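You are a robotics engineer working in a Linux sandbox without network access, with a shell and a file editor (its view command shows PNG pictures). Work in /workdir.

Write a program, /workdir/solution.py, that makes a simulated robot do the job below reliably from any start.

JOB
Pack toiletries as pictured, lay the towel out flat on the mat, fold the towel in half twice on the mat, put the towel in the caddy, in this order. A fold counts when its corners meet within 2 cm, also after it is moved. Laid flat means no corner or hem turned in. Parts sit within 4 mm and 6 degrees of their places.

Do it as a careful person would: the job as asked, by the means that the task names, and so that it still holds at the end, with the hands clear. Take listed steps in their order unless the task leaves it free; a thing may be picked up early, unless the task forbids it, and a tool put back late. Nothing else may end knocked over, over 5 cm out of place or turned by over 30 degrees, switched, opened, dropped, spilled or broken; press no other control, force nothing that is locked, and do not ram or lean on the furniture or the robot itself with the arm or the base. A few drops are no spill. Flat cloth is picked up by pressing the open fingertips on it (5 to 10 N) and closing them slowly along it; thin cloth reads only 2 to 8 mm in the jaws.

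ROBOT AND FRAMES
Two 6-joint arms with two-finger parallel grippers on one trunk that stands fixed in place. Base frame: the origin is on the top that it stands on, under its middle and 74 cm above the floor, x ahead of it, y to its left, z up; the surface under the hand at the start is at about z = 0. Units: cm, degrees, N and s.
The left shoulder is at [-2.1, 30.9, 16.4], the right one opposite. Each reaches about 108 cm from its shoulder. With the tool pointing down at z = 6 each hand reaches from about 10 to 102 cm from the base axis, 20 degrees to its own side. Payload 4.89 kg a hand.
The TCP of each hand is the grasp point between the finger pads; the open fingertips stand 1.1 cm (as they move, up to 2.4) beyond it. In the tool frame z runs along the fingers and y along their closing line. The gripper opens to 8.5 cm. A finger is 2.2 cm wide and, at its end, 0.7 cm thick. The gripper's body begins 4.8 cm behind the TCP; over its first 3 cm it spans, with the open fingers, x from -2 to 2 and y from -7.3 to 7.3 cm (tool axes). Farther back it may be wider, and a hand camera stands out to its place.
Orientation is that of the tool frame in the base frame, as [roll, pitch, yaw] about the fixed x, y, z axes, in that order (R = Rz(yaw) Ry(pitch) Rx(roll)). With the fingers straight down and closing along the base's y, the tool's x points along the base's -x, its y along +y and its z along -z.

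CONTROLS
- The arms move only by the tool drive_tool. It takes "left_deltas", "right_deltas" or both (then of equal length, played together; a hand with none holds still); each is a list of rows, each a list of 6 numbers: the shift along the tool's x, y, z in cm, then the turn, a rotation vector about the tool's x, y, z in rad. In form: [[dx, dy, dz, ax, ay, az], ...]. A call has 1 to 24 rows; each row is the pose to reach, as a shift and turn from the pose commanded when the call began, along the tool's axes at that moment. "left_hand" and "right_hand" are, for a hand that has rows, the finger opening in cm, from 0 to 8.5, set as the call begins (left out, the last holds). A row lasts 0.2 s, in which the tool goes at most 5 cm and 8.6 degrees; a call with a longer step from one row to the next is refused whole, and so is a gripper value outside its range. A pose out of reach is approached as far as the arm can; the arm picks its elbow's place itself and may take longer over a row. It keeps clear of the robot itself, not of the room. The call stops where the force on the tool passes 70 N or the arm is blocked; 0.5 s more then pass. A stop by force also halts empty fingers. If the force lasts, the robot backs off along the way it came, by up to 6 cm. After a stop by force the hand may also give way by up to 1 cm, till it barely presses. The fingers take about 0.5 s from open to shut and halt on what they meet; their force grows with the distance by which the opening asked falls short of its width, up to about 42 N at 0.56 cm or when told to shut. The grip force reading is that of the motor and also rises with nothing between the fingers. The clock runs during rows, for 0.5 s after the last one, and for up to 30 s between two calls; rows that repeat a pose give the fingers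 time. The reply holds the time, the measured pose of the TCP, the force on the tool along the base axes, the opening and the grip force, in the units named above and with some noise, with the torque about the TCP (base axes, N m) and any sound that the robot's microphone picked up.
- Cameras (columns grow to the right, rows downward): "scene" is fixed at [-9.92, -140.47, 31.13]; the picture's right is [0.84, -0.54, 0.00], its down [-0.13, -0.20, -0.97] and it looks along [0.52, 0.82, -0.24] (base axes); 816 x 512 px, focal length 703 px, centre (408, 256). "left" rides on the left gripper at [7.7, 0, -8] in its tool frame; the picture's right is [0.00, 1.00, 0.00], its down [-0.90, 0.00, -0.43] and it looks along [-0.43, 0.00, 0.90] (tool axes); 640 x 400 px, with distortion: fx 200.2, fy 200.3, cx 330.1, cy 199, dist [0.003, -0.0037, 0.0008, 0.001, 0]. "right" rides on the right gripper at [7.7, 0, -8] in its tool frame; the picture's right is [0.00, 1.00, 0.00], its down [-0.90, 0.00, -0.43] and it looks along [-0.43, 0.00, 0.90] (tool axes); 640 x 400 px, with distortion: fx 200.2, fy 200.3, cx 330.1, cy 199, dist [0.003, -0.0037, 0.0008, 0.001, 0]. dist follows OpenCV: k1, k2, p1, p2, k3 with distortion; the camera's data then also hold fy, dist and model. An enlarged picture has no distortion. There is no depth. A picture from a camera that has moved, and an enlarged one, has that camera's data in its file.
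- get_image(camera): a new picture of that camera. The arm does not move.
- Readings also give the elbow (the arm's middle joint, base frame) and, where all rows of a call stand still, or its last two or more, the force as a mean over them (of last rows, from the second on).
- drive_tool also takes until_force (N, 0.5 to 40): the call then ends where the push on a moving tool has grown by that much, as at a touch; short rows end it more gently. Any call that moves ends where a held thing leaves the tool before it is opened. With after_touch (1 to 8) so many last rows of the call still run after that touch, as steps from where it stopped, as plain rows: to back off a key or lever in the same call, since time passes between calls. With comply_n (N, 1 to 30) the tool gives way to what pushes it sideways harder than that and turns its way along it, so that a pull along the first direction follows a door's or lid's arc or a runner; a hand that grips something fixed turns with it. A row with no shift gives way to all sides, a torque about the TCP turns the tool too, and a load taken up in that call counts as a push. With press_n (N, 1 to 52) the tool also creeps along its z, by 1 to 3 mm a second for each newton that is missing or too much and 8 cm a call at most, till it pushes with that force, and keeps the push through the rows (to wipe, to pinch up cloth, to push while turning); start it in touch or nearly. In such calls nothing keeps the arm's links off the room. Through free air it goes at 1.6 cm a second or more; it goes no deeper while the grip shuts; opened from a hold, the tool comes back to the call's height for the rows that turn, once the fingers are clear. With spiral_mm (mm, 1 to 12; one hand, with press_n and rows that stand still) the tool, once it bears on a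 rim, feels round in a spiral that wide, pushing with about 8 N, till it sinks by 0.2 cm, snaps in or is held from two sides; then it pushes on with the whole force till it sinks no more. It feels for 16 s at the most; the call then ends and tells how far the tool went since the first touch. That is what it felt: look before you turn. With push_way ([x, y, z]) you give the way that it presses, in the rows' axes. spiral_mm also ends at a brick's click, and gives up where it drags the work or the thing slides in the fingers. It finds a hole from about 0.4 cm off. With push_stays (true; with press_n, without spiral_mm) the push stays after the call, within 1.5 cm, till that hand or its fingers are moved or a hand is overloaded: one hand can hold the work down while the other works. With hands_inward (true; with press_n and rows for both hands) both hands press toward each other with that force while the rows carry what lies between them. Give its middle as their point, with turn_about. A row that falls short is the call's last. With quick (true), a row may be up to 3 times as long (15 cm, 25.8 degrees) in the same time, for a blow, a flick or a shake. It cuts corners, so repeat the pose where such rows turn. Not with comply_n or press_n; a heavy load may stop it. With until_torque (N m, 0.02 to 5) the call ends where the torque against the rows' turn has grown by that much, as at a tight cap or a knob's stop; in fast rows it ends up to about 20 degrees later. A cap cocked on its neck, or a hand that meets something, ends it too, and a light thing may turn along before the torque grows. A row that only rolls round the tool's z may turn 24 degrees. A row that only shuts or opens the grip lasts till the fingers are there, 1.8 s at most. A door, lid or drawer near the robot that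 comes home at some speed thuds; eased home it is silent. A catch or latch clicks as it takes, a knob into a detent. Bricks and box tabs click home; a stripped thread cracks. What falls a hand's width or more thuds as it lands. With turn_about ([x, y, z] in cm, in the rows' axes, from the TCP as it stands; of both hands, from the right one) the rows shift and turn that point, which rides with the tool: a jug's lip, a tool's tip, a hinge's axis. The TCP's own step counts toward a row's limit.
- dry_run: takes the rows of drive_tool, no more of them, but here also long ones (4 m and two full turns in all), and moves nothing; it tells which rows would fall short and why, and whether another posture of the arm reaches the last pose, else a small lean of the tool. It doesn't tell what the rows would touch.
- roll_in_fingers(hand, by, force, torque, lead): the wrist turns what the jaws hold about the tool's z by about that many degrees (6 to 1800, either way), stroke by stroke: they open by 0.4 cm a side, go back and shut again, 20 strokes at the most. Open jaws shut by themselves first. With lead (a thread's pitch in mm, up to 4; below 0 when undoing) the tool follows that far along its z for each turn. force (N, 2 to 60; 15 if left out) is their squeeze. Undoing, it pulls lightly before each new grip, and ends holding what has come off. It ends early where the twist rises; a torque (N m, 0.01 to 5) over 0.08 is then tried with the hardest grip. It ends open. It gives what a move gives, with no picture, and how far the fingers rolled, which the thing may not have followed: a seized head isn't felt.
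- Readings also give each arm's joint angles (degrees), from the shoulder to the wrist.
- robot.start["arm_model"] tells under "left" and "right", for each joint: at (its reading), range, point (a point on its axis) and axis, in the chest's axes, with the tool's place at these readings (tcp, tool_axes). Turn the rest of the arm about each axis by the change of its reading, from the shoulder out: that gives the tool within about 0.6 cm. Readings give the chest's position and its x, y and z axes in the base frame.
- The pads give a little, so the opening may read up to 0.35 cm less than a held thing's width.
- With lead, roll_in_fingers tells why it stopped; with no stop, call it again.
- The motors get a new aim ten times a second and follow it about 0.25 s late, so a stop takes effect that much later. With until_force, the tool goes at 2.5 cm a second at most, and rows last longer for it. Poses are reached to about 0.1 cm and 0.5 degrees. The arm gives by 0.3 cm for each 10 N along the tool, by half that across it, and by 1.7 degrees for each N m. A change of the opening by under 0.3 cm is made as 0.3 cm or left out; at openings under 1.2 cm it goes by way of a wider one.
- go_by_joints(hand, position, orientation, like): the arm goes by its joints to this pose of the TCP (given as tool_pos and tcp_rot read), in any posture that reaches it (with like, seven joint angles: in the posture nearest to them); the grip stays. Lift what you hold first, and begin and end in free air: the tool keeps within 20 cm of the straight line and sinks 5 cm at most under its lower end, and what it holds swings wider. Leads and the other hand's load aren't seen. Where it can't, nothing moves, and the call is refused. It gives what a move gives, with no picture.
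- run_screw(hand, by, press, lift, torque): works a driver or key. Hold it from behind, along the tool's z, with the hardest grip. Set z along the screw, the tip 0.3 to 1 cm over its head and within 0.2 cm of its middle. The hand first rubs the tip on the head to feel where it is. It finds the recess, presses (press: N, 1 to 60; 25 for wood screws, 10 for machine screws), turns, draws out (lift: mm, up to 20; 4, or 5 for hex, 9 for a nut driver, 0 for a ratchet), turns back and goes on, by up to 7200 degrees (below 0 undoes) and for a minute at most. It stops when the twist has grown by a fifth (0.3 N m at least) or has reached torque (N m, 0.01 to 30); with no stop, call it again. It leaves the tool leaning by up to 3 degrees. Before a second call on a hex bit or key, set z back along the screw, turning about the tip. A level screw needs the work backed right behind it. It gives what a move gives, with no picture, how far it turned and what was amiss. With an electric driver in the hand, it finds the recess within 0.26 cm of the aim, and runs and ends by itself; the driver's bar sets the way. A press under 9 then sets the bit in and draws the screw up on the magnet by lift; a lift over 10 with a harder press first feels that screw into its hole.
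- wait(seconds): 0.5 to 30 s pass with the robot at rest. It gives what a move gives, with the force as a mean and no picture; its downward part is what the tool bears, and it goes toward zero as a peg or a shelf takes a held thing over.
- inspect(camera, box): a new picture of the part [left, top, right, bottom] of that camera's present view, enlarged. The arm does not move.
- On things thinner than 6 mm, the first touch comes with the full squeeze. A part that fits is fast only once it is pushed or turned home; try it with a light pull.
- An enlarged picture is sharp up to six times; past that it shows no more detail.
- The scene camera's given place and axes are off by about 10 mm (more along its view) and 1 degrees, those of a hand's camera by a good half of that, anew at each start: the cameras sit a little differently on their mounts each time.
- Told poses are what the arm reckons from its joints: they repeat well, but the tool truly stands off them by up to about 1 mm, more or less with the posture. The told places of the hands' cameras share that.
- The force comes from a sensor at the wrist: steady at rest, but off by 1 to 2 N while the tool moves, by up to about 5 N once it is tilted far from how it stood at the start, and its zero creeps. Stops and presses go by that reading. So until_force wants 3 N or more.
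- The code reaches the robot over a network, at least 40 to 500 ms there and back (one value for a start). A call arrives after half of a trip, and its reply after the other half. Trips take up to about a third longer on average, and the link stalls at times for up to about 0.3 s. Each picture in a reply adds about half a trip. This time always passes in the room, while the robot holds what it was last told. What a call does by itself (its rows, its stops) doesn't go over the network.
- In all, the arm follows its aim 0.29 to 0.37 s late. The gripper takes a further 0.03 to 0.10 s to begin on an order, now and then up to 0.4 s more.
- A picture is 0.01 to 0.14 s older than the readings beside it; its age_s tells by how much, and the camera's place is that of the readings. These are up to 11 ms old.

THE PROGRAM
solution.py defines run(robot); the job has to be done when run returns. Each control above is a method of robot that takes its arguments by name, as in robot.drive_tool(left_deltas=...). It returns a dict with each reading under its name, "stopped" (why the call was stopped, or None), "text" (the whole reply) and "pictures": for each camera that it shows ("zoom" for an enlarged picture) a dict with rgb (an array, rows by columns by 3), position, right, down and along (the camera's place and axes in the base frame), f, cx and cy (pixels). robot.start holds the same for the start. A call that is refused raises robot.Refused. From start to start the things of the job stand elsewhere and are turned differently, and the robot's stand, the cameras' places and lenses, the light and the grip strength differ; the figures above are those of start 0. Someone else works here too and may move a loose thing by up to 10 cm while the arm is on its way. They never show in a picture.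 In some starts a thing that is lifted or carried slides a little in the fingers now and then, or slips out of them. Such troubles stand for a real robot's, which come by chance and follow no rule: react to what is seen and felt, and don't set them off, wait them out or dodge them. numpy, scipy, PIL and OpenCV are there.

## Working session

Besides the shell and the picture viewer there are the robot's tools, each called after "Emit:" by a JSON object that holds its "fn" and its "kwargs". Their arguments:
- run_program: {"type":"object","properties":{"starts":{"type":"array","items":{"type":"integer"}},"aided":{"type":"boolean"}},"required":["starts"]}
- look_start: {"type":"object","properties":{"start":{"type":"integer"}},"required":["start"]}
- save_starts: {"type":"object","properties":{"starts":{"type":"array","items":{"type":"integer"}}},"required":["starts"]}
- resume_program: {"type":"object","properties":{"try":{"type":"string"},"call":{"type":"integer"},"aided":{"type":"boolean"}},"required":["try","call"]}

Start 0 reads:
time_s: 0.0
left_tool_pos: [47.25, -4.71, 29.2]
left_tcp_rot: [180.0, 0.0, -180.0]
left_contact_force: [0.0, 0.0, 0.0]
left_moment: [0.0, 0.0, 0.0]
left_opening: 8.51
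left_grip_force: 0.2
left_joint angles: [36.2, 16.2, 0.0, 79.4, 95.6, 90.0, 36.2]
left_elbow: [15.2, 34.4, 57.21]
right_tool_pos: [20.82, -91.21, 27.18]
right_tcp_rot: [180.0, 0.0, -180.0]
right_contact_force: [0.0, 0.0, 0.0]
right_moment: [0.0, 0.0, 0.0]
right_opening: 8.51
right_grip_force: 0.1
right_joint angles: [-88.4, 1.5, 0.0, 99.5, 101.1, 90.0, -88.4]
right_elbow: [6.7, -43.09, 58.9]
chest position: [0.0, 0.02, 16.38]
chest axes: [[1.0, 0.0, 0.0], [0.0, 1.0, 0.0], [0.0, 0.0, 1.0]]
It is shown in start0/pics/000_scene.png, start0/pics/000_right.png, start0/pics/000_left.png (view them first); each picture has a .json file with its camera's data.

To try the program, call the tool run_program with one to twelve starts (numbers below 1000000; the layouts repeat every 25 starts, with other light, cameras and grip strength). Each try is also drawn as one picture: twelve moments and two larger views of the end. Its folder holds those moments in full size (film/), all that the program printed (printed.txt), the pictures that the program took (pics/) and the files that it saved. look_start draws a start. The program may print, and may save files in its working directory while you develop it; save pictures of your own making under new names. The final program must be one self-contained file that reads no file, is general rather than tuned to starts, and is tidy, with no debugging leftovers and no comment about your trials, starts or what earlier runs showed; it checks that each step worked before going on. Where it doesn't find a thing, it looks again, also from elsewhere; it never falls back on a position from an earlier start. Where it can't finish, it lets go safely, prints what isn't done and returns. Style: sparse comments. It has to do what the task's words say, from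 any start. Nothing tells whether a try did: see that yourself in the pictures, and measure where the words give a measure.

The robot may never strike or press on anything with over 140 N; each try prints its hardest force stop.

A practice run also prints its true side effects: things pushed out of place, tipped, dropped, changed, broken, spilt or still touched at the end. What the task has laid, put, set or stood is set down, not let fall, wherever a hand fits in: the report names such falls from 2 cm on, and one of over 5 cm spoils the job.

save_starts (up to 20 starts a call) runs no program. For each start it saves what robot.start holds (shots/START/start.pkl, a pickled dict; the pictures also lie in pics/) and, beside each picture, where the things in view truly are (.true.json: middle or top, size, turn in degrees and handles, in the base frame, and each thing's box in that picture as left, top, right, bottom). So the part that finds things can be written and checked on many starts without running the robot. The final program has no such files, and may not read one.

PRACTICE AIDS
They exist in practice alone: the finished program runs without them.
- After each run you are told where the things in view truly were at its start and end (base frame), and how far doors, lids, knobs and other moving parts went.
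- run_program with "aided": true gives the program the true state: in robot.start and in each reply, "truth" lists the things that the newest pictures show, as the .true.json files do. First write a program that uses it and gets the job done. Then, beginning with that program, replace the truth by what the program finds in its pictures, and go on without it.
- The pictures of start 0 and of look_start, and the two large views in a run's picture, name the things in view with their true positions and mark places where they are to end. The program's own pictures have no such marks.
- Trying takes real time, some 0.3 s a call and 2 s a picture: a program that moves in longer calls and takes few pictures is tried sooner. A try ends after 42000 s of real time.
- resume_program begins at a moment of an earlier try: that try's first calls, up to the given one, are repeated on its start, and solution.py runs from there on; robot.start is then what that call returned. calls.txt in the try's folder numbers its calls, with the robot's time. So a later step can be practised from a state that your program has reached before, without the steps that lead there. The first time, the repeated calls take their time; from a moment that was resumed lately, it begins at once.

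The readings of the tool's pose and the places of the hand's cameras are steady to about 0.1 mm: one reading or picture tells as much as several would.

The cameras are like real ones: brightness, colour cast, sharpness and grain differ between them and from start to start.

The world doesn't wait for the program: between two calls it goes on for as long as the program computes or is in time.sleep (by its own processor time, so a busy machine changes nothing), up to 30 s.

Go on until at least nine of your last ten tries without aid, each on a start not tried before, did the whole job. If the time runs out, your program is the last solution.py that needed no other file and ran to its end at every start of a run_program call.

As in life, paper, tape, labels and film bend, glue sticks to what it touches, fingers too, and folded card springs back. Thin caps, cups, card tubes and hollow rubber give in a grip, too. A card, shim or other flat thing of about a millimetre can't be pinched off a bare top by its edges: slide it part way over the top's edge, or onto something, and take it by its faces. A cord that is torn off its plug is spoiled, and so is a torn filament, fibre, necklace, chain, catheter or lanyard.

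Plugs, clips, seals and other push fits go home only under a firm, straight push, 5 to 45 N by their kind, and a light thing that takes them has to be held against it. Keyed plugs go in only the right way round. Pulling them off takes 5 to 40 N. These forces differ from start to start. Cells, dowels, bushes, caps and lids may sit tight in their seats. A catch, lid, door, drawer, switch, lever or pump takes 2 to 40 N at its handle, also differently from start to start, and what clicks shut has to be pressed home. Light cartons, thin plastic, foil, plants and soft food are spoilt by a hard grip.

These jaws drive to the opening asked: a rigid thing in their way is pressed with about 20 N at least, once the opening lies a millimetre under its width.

```bash
cd /workdir && ls -laR . | head -50 && cat start0/pics/*.json && nproc && free -g && python3 -c "import cv2, numpy, scipy; print(cv2.__version__, numpy.__version__, scipy.__version__)"
```

```text
.:
total 16
drwxr-xr-x  4 agent agent 4096 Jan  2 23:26 .
drwxr-xr-x 22 root  root  4096 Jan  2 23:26 ..
drwxr-xr-x  2 agent agent 4096 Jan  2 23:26 pics
drwxr-xr-x  3 agent agent 4096 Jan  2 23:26 start0

./pics:
total 8
drwxr-xr-x 2 agent agent 4096 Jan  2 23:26 .
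drwxr-xr-x 4 agent agent 4096 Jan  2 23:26 ..

./start0:
total 12
drwxr-xr-x 3 agent agent 4096 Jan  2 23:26 .
drwxr-xr-x 4 agent agent 4096 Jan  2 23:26 ..
drwxr-xr-x 2 agent agent 4096 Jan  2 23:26 pics

./start0/pics:
total 1280
drwxr-xr-x 2 agent agent   4096 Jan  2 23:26 .
drwxr-xr-x 3 agent agent   4096 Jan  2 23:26 ..
-rw-r--r-- 1 agent agent    268 Jan  1  1970 000_left.json
-rw-r--r-- 1 agent agent 373168 Jan  1  1970 000_left.png
-rw-r--r-- 1 agent agent    267 Jan  1  1970 000_right.json
-rw-r--r-- 1 agent agent 320680 Jan  1  1970 000_right.png
-rw-r--r-- 1 agent agent    193 Jan  1  1970 000_scene.json
-rw-r--r-- 1 agent agent 588703 Jan  1  1970 000_scene.png
{"position": [39.57, -4.78, 37.06], "right": [-0.0006, 1.0, 0.0011], "down": [0.9021, 0.0001, 0.4315], "along": [0.4315, 0.0012, -0.9021], "f": 200.2, "cx": 330.1, "cy": 199.0, "fy": 200.3, "dist": [0.003, -0.0037, 0.0008, 0.001, 0], "model": "radial", "age_s": 0.031}{"position": [13.28, -91.11, 35.23], "right": [-0.0014, 1.0, -0.0], "down": [0.9021, 0.0012, 0.4315], "along": [0.4315, 0.0006, -0.9021], "f": 200.2, "cx": 330.1, "cy": 199.0, "fy": 200.3, "dist": [0.003, -0.0037, 0.0008, 0.001, 0], "model": "radial", "age_s": 0.034}{"position": [-9.92, -140.47, 31.13], "right": [0.844, -0.5363, 0.0], "down": [-0.1303, -0.205, -0.97], "along": [0.5203, 0.8187, -0.2429], "f": 703.4, "cx": 408.0, "cy": 256.0, "age_s": 0.087}2
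               total        used        free      shared  buff/cache   available
Mem:               3           0           3           0           0           3
Swap:              0           0           0
4.12.0 2.3.5 1.16.1
```

View /workdir/start0/pics/000_scene.png

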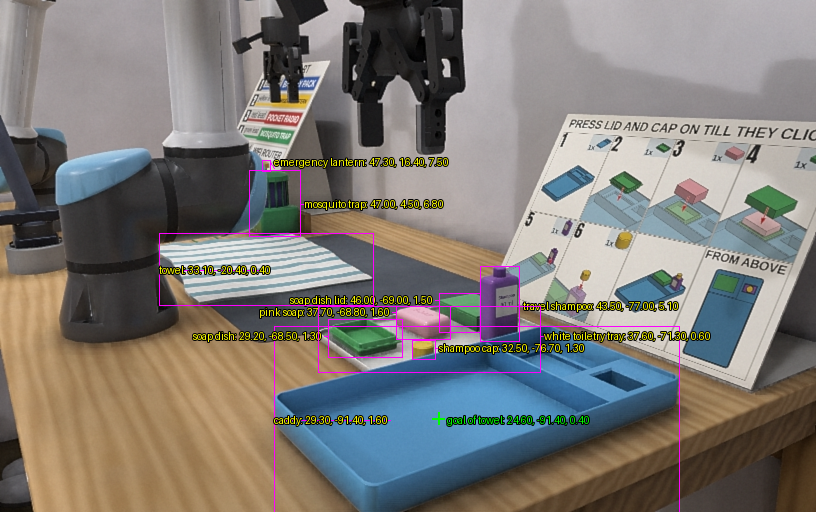

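View /workdir/start0/pics/000_left.png

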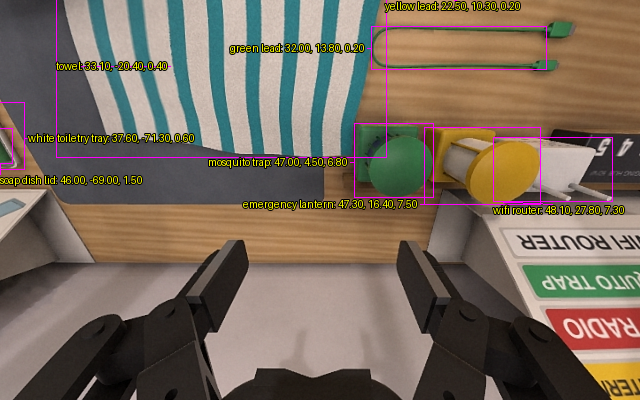

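View /workdir/start0/pics/000_right.png

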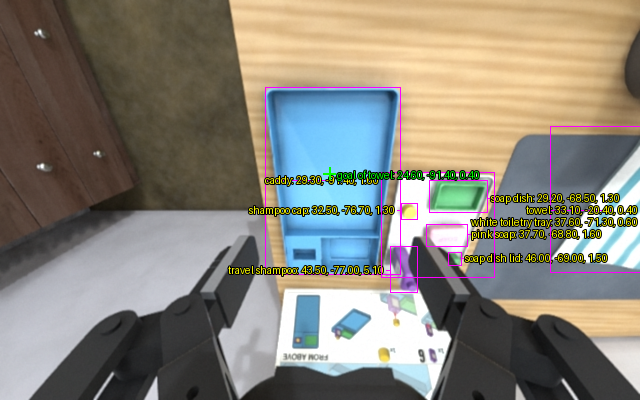

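Emit:
{"fn": "save_starts", "kwargs": {"starts": [0,1,2,3,4,5,6,7,8,9,10,11]}}

```text
shots/0: start.pkl, pics/000_scene.true.json, pics/000_right.true.json, pics/000_left.true.json
shots/1: start.pkl, pics/000_scene.true.json, pics/000_right.true.json, pics/000_left.true.json
shots/2: start.pkl, pics/000_scene.true.json, pics/000_right.true.json, pics/000_left.true.json
shots/3: start.pkl, pics/000_scene.true.json, pics/000_right.true.json, pics/000_left.true.json
shots/4: start.pkl, pics/000_scene.true.json, pics/000_right.true.json, pics/000_left.true.json
shots/5: start.pkl, pics/000_scene.true.json, pics/000_right.true.json, pics/000_left.true.json
shots/6: start.pkl, pics/000_scene.true.json, pics/000_right.true.json, pics/000_left.true.json
shots/7: start.pkl, pics/000_scene.true.json, pics/000_right.true.json, pics/000_left.true.json
shots/8: start.pkl, pics/000_scene.true.json, pics/000_right.true.json, pics/000_left.true.json
shots/9: start.pkl, pics/000_scene.true.json, pics/000_right.true.json, pics/000_left.true.json
shots/10: start.pkl, pics/000_scene.true.json, pics/000_right.true.json, pics/000_left.true.json
shots/11: start.pkl, pics/000_scene.true.json, pics/000_right.true.json, pics/000_left.true.json
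```

Emit:
{"fn": "look_start", "kwargs": {"start": 1}}

```text
time_s: 0.0
left_tool_pos: [46.9, -7.2, 27.93]
left_tcp_rot: [-180.0, 0.0, 180.0]
left_contact_force: [0.0, 0.0, 0.0]
left_moment: [0.0, 0.0, 0.0]
left_opening: 8.52
left_grip_force: 0.0
left_joint angles: [38.2, 18.7, 0.0, 78.0, 96.7, 90.0, 38.2]
left_elbow: [16.31, 32.99, 56.71]
right_tool_pos: [20.77, -91.49, 30.48]
right_tcp_rot: [180.0, 0.0, -180.0]
right_contact_force: [0.0, 0.0, 0.0]
right_moment: [0.0, 0.0, 0.0]
right_opening: 8.52
right_grip_force: 0.0
right_joint angles: [-88.4, 1.2, 0.0, 94.9, 96.1, 90.0, -88.4]
right_elbow: [6.68, -42.9, 58.9]
chest position: [0.0, -0.0, 16.39]
chest axes: [[1.0, 0.0, 0.0], [0.0, 1.0, 0.0], [0.0, 0.0, 1.0]]
pictures: runs/002_start1/pics/000_scene.png, runs/002_start1/pics/000_right.png, runs/002_start1/pics/000_left.png
```

```bash
cd /workdir && ls shots/0/pics && cat shots/0/pics/000_scene.true.json && echo && cat shots/0/pics/000_right.true.json && python3 -c "
import pickle
d=pickle.load(open('shots/0/start.pkl','rb'))
for k,v in d.items():
    if k=='pictures':
        for c,p in v.items(): print(c,{a:(b if a!='rgb' else b.shape) for a,b in p.items()})
    else: print(k,':',v)
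"
```

```text
000_left.json
000_left.png
000_left.true.json
000_right.json
000_right.png
000_right.true.json
000_scene.json
000_scene.png
000_scene.true.json
{"time_s": 0.0, "things": [{"name": "caddy", "centre": [29.3, -91.4, 1.6], "size": [19.0, 35.0, 3.2], "yaw": -90.0, "tilt": 0, "foot_top_z": [0.0, 3.2], "box": [274, 326, 679, 512]}, {"name": "soap dish", "centre": [29.2, -68.5, 1.3], "size": [8.7, 5.9, 1.7], "yaw": -92.0, "tilt": 0, "foot_top_z": [0.4, 2.1], "box": [328, 319, 402, 357]}, {"name": "pink soap", "centre": [37.7, -68.8, 1.6], "size": [7.0, 4.2, 2.4], "yaw": -87.0, "tilt": 0, "foot_top_z": [0.4, 2.8], "box": [396, 306, 450, 339]}, {"name": "travel shampoo", "centre": [43.5, -77.0, 5.1], "size": [4.4, 2.8, 9.3], "yaw": -2.0, "tilt": 0, "foot_top_z": [0.4, 9.7], "box": [480, 266, 519, 341]}, {"name": "soap dish lid", "centre": [46.0, -69.0, 1.5], "size": [8.7, 5.9, 2.1], "yaw": -92.0, "tilt": 0, "foot_top_z": [0.4, 2.5], "box": [439, 293, 480, 332]}, {"name": "shampoo cap", "centre": [32.5, -76.7, 1.3], "size": [2.6, 2.6, 1.8], "yaw": 88.0, "tilt": 0, "foot_top_z": [0.4, 2.2], "box": [412, 340, 435, 359]}, {"name": "towel", "centre": [33.1, -20.4, 0.4], "corners": [[17.3, -40.1, 0.5], [44.6, -43.6, 0.4], [48.3, -0.3, 0.3], [21.3, 3.8, 0.3]], "top_z": 0.7, "own_corners": [[21.3, 3.8, 0.3], [17.3, -40.1, 0.5], [44.6, -43.6, 0.4], [48.3, -0.3, 0.3]], "lies_open": 1.0, "box": [159, 233, 373, 305]}, {"name": "mat", "top": [38.5, -33.0, 0.2], "size": [55.0, 40.0], "yaw": -90.0}, {"name": "caddy", "top": [24.6, -91.4, 0.4], "size": [18.4, 25.0], "yaw": -90.0}, {"name": "mosquito trap", "centre": [47.0, 4.5, 6.8], "size": [8.8, 8.8, 13.5], "yaw": -90.0, "tilt": 0, "foot_top_z": [0.0, 13.5], "box": [249, 170, 300, 236]}, {"name": "emergency lantern", "centre": [47.3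, 16.4, 7.5], "size": [8.2, 8.2, 15.0], "yaw": -90.0, "tilt": 0, "foot_top_z": [0.0, 15.0], "box": [262, 160, 270, 171]}, {"name": "white toiletry tray", "centre": [37.6, -71.3, 0.6], "size": [17.0, 25.0, 1.1], "yaw": -92.0, "tilt": 0, "foot_top_z": [0.0, 1.1], "box": [318, 306, 540, 372]}, {"name": "green lead", "centre": [32.0, 13.8, 0.2], "corners": [[29.8, 26.6, 0.5], [30.4, 2.5, 0.2], [33.6, 2.5, 0.2], [34.2, 26.6, 0.5]], "top_z": 0.5}, {"name": "wifi router", "centre": [48.1, 27.8, 7.3], "size": [8.0, 6.5, 14.5], "yaw": -90.0, "tilt": 0, "foot_top_z": [0.0, 14.5]}, {"name": "yellow lead", "centre": [22.5, 10.3, 0.2], "corners": [[20.3, 22.1, 0.5], [20.8, 0.2, 0.2], [24.2, 0.2, 0.2], [24.7, 22.1, 0.6]], "top_z": 0.6}]}
{"time_s": 0.0, "things": [{"name": "caddy", "centre": [29.3, -91.4, 1.6], "size": [19.0, 35.0, 3.2], "yaw": -90.0, "tilt": 0, "foot_top_z": [0.0, 3.2], "box": [265, 87, 400, 274]}, {"name": "soap dish", "centre": [29.2, -68.5, 1.3], "size": [8.7, 5.9, 1.7], "yaw": -92.0, "tilt": 0, "foot_top_z": [0.4, 2.1], "box": [429, 180, 487, 212]}, {"name": "pink soap", "centre": [37.7, -68.8, 1.6], "size": [7.0, 4.2, 2.4], "yaw": -87.0, "tilt": 0, "foot_top_z": [0.4, 2.8], "box": [426, 224, 467, 246]}, {"name": "travel shampoo", "centre": [43.5, -77.0, 5.1], "size": [4.4, 2.8, 9.3], "yaw": -2.0, "tilt": 0, "foot_top_z": [0.4, 9.7], "box": [390, 246, 417, 292]}, {"name": "soap dish lid", "centre": [46.0, -69.0, 1.5], "size": [8.7, 5.9, 2.1], "yaw": -92.0, "tilt": 0, "foot_top_z": [0.4, 2.5], "box": [448, 252, 461, 265]}, {"name": "shampoo cap", "centre": [32.5, -76.7, 1.3], "size": [2.6, 2.6, 1.8], "yaw": 88.0, "tilt": 0, "foot_top_z": [0.4, 2.2], "box": [401, 203, 417, 219]}, {"name": "towel", "centre": [33.1, -20.4, 0.4], "corners": [[17.3, -40.1, 0.5], [44.6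, -43.6, 0.4], [48.3, -0.3, 0.3], [21.3, 3.8, 0.3]], "top_z": 0.7, "own_corners": [[21.3, 3.8, 0.3], [17.3, -40.1, 0.5], [44.6, -43.6, 0.4], [48.3, -0.3, 0.3]], "lies_open": 1.0, "box": [550, 126, 676, 272]}, {"name": "mat", "top": [38.5, -33.0, 0.2], "size": [55.0, 40.0], "yaw": -90.0}, {"name": "caddy", "top": [24.6, -91.4, 0.4], "size": [18.4, 25.0], "yaw": -90.0}, {"name": "mosquito trap", "centre": [47.0, 4.5, 6.8], "size": [8.8, 8.8, 13.5], "yaw": -90.0, "tilt": 0, "foot_top_z": [0.0, 13.5]}, {"name": "emergency lantern", "centre": [47.3, 16.4, 7.5], "size": [8.2, 8.2, 15.0], "yaw": -90.0, "tilt": 0, "foot_top_z": [0.0, 15.0]}, {"name": "white toiletry tray", "centre": [37.6, -71.3, 0.6], "size": [17.0, 25.0, 1.1], "yaw": -92.0, "tilt": 0, "foot_top_z": [0.0, 1.1], "box": [381, 172, 494, 277]}, {"name": "green lead", "centre": [32.0, 13.8, 0.2], "corners": [[29.8, 26.6, 0.5], [30.4, 2.5, 0.2], [33.6, 2.5, 0.2], [34.2, 26.6, 0.5]], "top_z": 0.5}, {"name": "wifi router", "centre": [48.1, 27.8, 7.3], "size": [8.0, 6.5, 14.5], "yaw": -90.0, "tilt": 0, "foot_top_z": [0.0, 14.5]}, {"name": "yellow lead", "centre": [22.5, 10.3, 0.2], "corners": [[20.3, 22.1, 0.5], [20.8, 0.2, 0.2], [24.2, 0.2, 0.2], [24.7, 22.1, 0.6]], "top_z": 0.6}]}stopped : None
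text : time_s: 0.0
left_tool_pos: [47.25, -4.71, 29.2]
left_tcp_rot: [180.0, 0.0, -180.0]
left_contact_force: [0.0, 0.0, 0.0]
left_moment: [0.0, 0.0, 0.0]
left_opening: 8.51
left_grip_force: 0.2
left_joint angles: [36.2, 16.2, 0.0, 79.4, 95.6, 90.0, 36.2]
left_elbow: [15.2, 34.4, 57.21]
right_tool_pos: [20.82, -91.21, 27.18]
right_tcp_rot: [180.0, 0.0, -180.0]
right_contact_force: [0.0, 0.0, 0.0]
right_moment: [0.0, 0.0, 0.0]
right_opening: 8.51
right_grip_force: 0.1
right_joint angles: [-88.4, 1.5, 0.0, 99.5, 101.1, 90.0, -88.4]
right_elbow: [6.7, -43.09, 58.9]
chest position: [0.0, 0.02, 16.38]
chest axes: [[1.0, 0.0, 0.0], [0.0, 1.0, 0.0], [0.0, 0.0, 1.0]]
time_s : 0.0
left_tool_pos : [47.25, -4.71, 29.2]
left_tcp_rot : [180.0, 0.0, -180.0]
left_contact_force : [0.0, 0.0, 0.0]
left_moment : [0.0, 0.0, 0.0]
left_opening : 8.51
left_grip_force : 0.2
left_joint angles : [36.2, 16.2, 0.0, 79.4, 95.6, 90.0, 36.2]
left_elbow : [15.2, 34.4, 57.21]
right_tool_pos : [20.82, -91.21, 27.18]
right_tcp_rot : [180.0, 0.0, -180.0]
right_contact_force : [0.0, 0.0, 0.0]
right_moment : [0.0, 0.0, 0.0]
right_opening : 8.51
right_grip_force : 0.1
right_joint angles : [-88.4, 1.5, 0.0, 99.5, 101.1, 90.0, -88.4]
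right_elbow : [6.7, -43.09, 58.9]
chest position : [0.0, 0.02, 16.38]
chest axes : [[1.0, 0.0, 0.0], [0.0, 1.0, 0.0], [0.0, 0.0, 1.0]]
scene {'position': array([  -9.92, -140.47,   31.13]), 'right': array([ 0.844 , -0.5363,  0.    ]), 'down': array([-0.1303, -0.205 , -0.97  ]), 'along': array([ 0.5203,  0.8187, -0.2429]), 'f': 703.4, 'cx': 408.0, 'cy': 256.0, 'age_s': 0.087, 'rgb': (512, 816, 3)}
right {'position': array([ 13.28, -91.11,  35.23]), 'right': array([-0.0014,  1.    , -0.    ]), 'down': array([0.9021, 0.0012, 0.4315]), 'along': array([ 4.315e-01,  6.000e-04, -9.021e-01]), 'f': 200.2, 'cx': 330.1, 'cy': 199.0, 'fy': 200.3, 'dist': array([ 0.003 , -0.0037,  0.0008,  0.001 ,  0.    ]), 'model': 'radial', 'age_s': 0.034, 'rgb': (400, 640, 3)}
left {'position': array([39.57, -4.78, 37.06]), 'right': array([-6.0e-04,  1.0e+00,  1.1e-03]), 'down': array([9.021e-01, 1.000e-04, 4.315e-01]), 'along': array([ 0.4315,  0.0012, -0.9021]), 'f': 200.2, 'cx': 330.1, 'cy': 199.0, 'fy': 200.3, 'dist': array([ 0.003 , -0.0037,  0.0008,  0.001 ,  0.    ]), 'model': 'radial', 'age_s': 0.031, 'rgb': (400, 640, 3)}
arm_model : {'left': {'at': [36.17, 16.2, 0.0, 79.37, 95.57, 90.03, 36.16], 'range': [[-170.0, 170.0], [-95.0, 112.0], [0.0, 0.0], [2.0, 164.0], [-66.0, 273.0], [-170.0, 170.0], [-175.0, 175.0]], 'point': [[6.0, 42.0, 0.0], [-2.14, 30.86, 0.0], [-2.14, 30.86, 0.0], [15.16, 34.44, 40.82], [46.65, 11.41, 37.01], [39.15, 1.16, 37.01], [47.23, -4.74, 27.01]], 'axis': [[0.0, 0.0, -1.0], [0.5902, 0.8072, 0.0], [0.0, 0.0, 0.0], [0.5902, 0.8072, 0.0], [-0.5902, -0.8072, 0.0], [0.8072, -0.5902, 0.0001], [-0.0004, -0.0004, 1.0]], 'slides': [False, False, False, False, False, False, False], 'tcp': [47.24, -4.73, 12.81], 'tool_axes': [[-1.0, 0.0003, -0.0004], [0.0003, 1.0, 0.0004],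 [0.0004, 0.0004, -1.0]]}, 'right': {'at': [-88.37, 1.51, 0.0, 99.52, 101.07, 89.97, -88.4], 'range': [[-170.0, 170.0], [-95.0, 112.0], [0.0, 0.0], [2.0, 164.0], [-66.0, 273.0], [-170.0, 170.0], [-175.0, 175.0]], 'point': [[6.0, -42.0, 0.0], [19.79, -41.61, 0.0], [19.79, -41.61, 0.0], [6.73, -43.1, 42.49], [7.82, -81.56, 34.99], [20.52, -81.2, 34.99], [20.81, -91.2, 25.0]], 'axis': [[0.0, 0.0, 1.0], [0.9996, 0.0284, 0.0], [0.0, 0.0, 0.0], [0.9996, 0.0284, 0.0], [-0.9996, -0.0284, 0.0], [-0.0284, 0.9996, -0.0007], [0.0005, -0.0007, -1.0]], 'slides': [False, False, False, False, False, False, False], 'tcp': [20.82, -91.21, 10.79], 'tool_axes': [[-1.0, -0.0006, -0.0005], [-0.0006, 1.0, -0.0007], [0.0005, -0.0007, -1.0]]}}
```

```bash
cd /workdir && mkdir -p tmp && cat > mont.py <<'E'
import sys,cv2,numpy as np
def mont(ims,cols,w=None,labels=None):
    out=[]
    for i,im in enumerate(ims):
        if isinstance(im,str): im=cv2.imread(im)
        if w: im=cv2.resize(im,(w,int(im.shape[0]*w/im.shape[1])),interpolation=cv2.INTER_AREA)
        im=im.copy()
        if labels: cv2.putText(im,str(labels[i]),(5,22),0,0.7,(0,0,255),2)
        out.append(im)
    h=max(i.shape[0] for i in out);W=max(i.shape[1] for i in out)
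    rows=(len(out)+cols-1)//cols
    M=np.zeros((rows*h,cols*W,3),np.uint8)
    for k,im in enumerate(out):
        M[k//cols*h:k//cols*h+im.shape[0],k%cols*W:k%cols*W+im.shape[1]]=im
    return M
if __name__=='__main__':
    cv2.imwrite(sys.argv[1],mont(sys.argv[4:],int(sys.argv[2]),int(sys.argv[3]),list(range(len(sys.argv[4:])))))
E
python3 mont.py tmp/m.jpg 3 660 $(for i in 0 1 2 3 4 5 6 7 8 9 10 11; do echo shots/$i/pics/000_scene.png; done)
python3 mont.py tmp/m2.jpg 3 640 $(for i in 0 1 2 3 4 5 6 7 8 9 10 11; do echo shots/$i/pics/000_left.png; done)
python3 mont.py tmp/m3.jpg 3 640 $(for i in 0 1 2 3 4 5 6 7 8 9 10 11; do echo shots/$i/pics/000_right.png; done)
```

```text
(no output)
```

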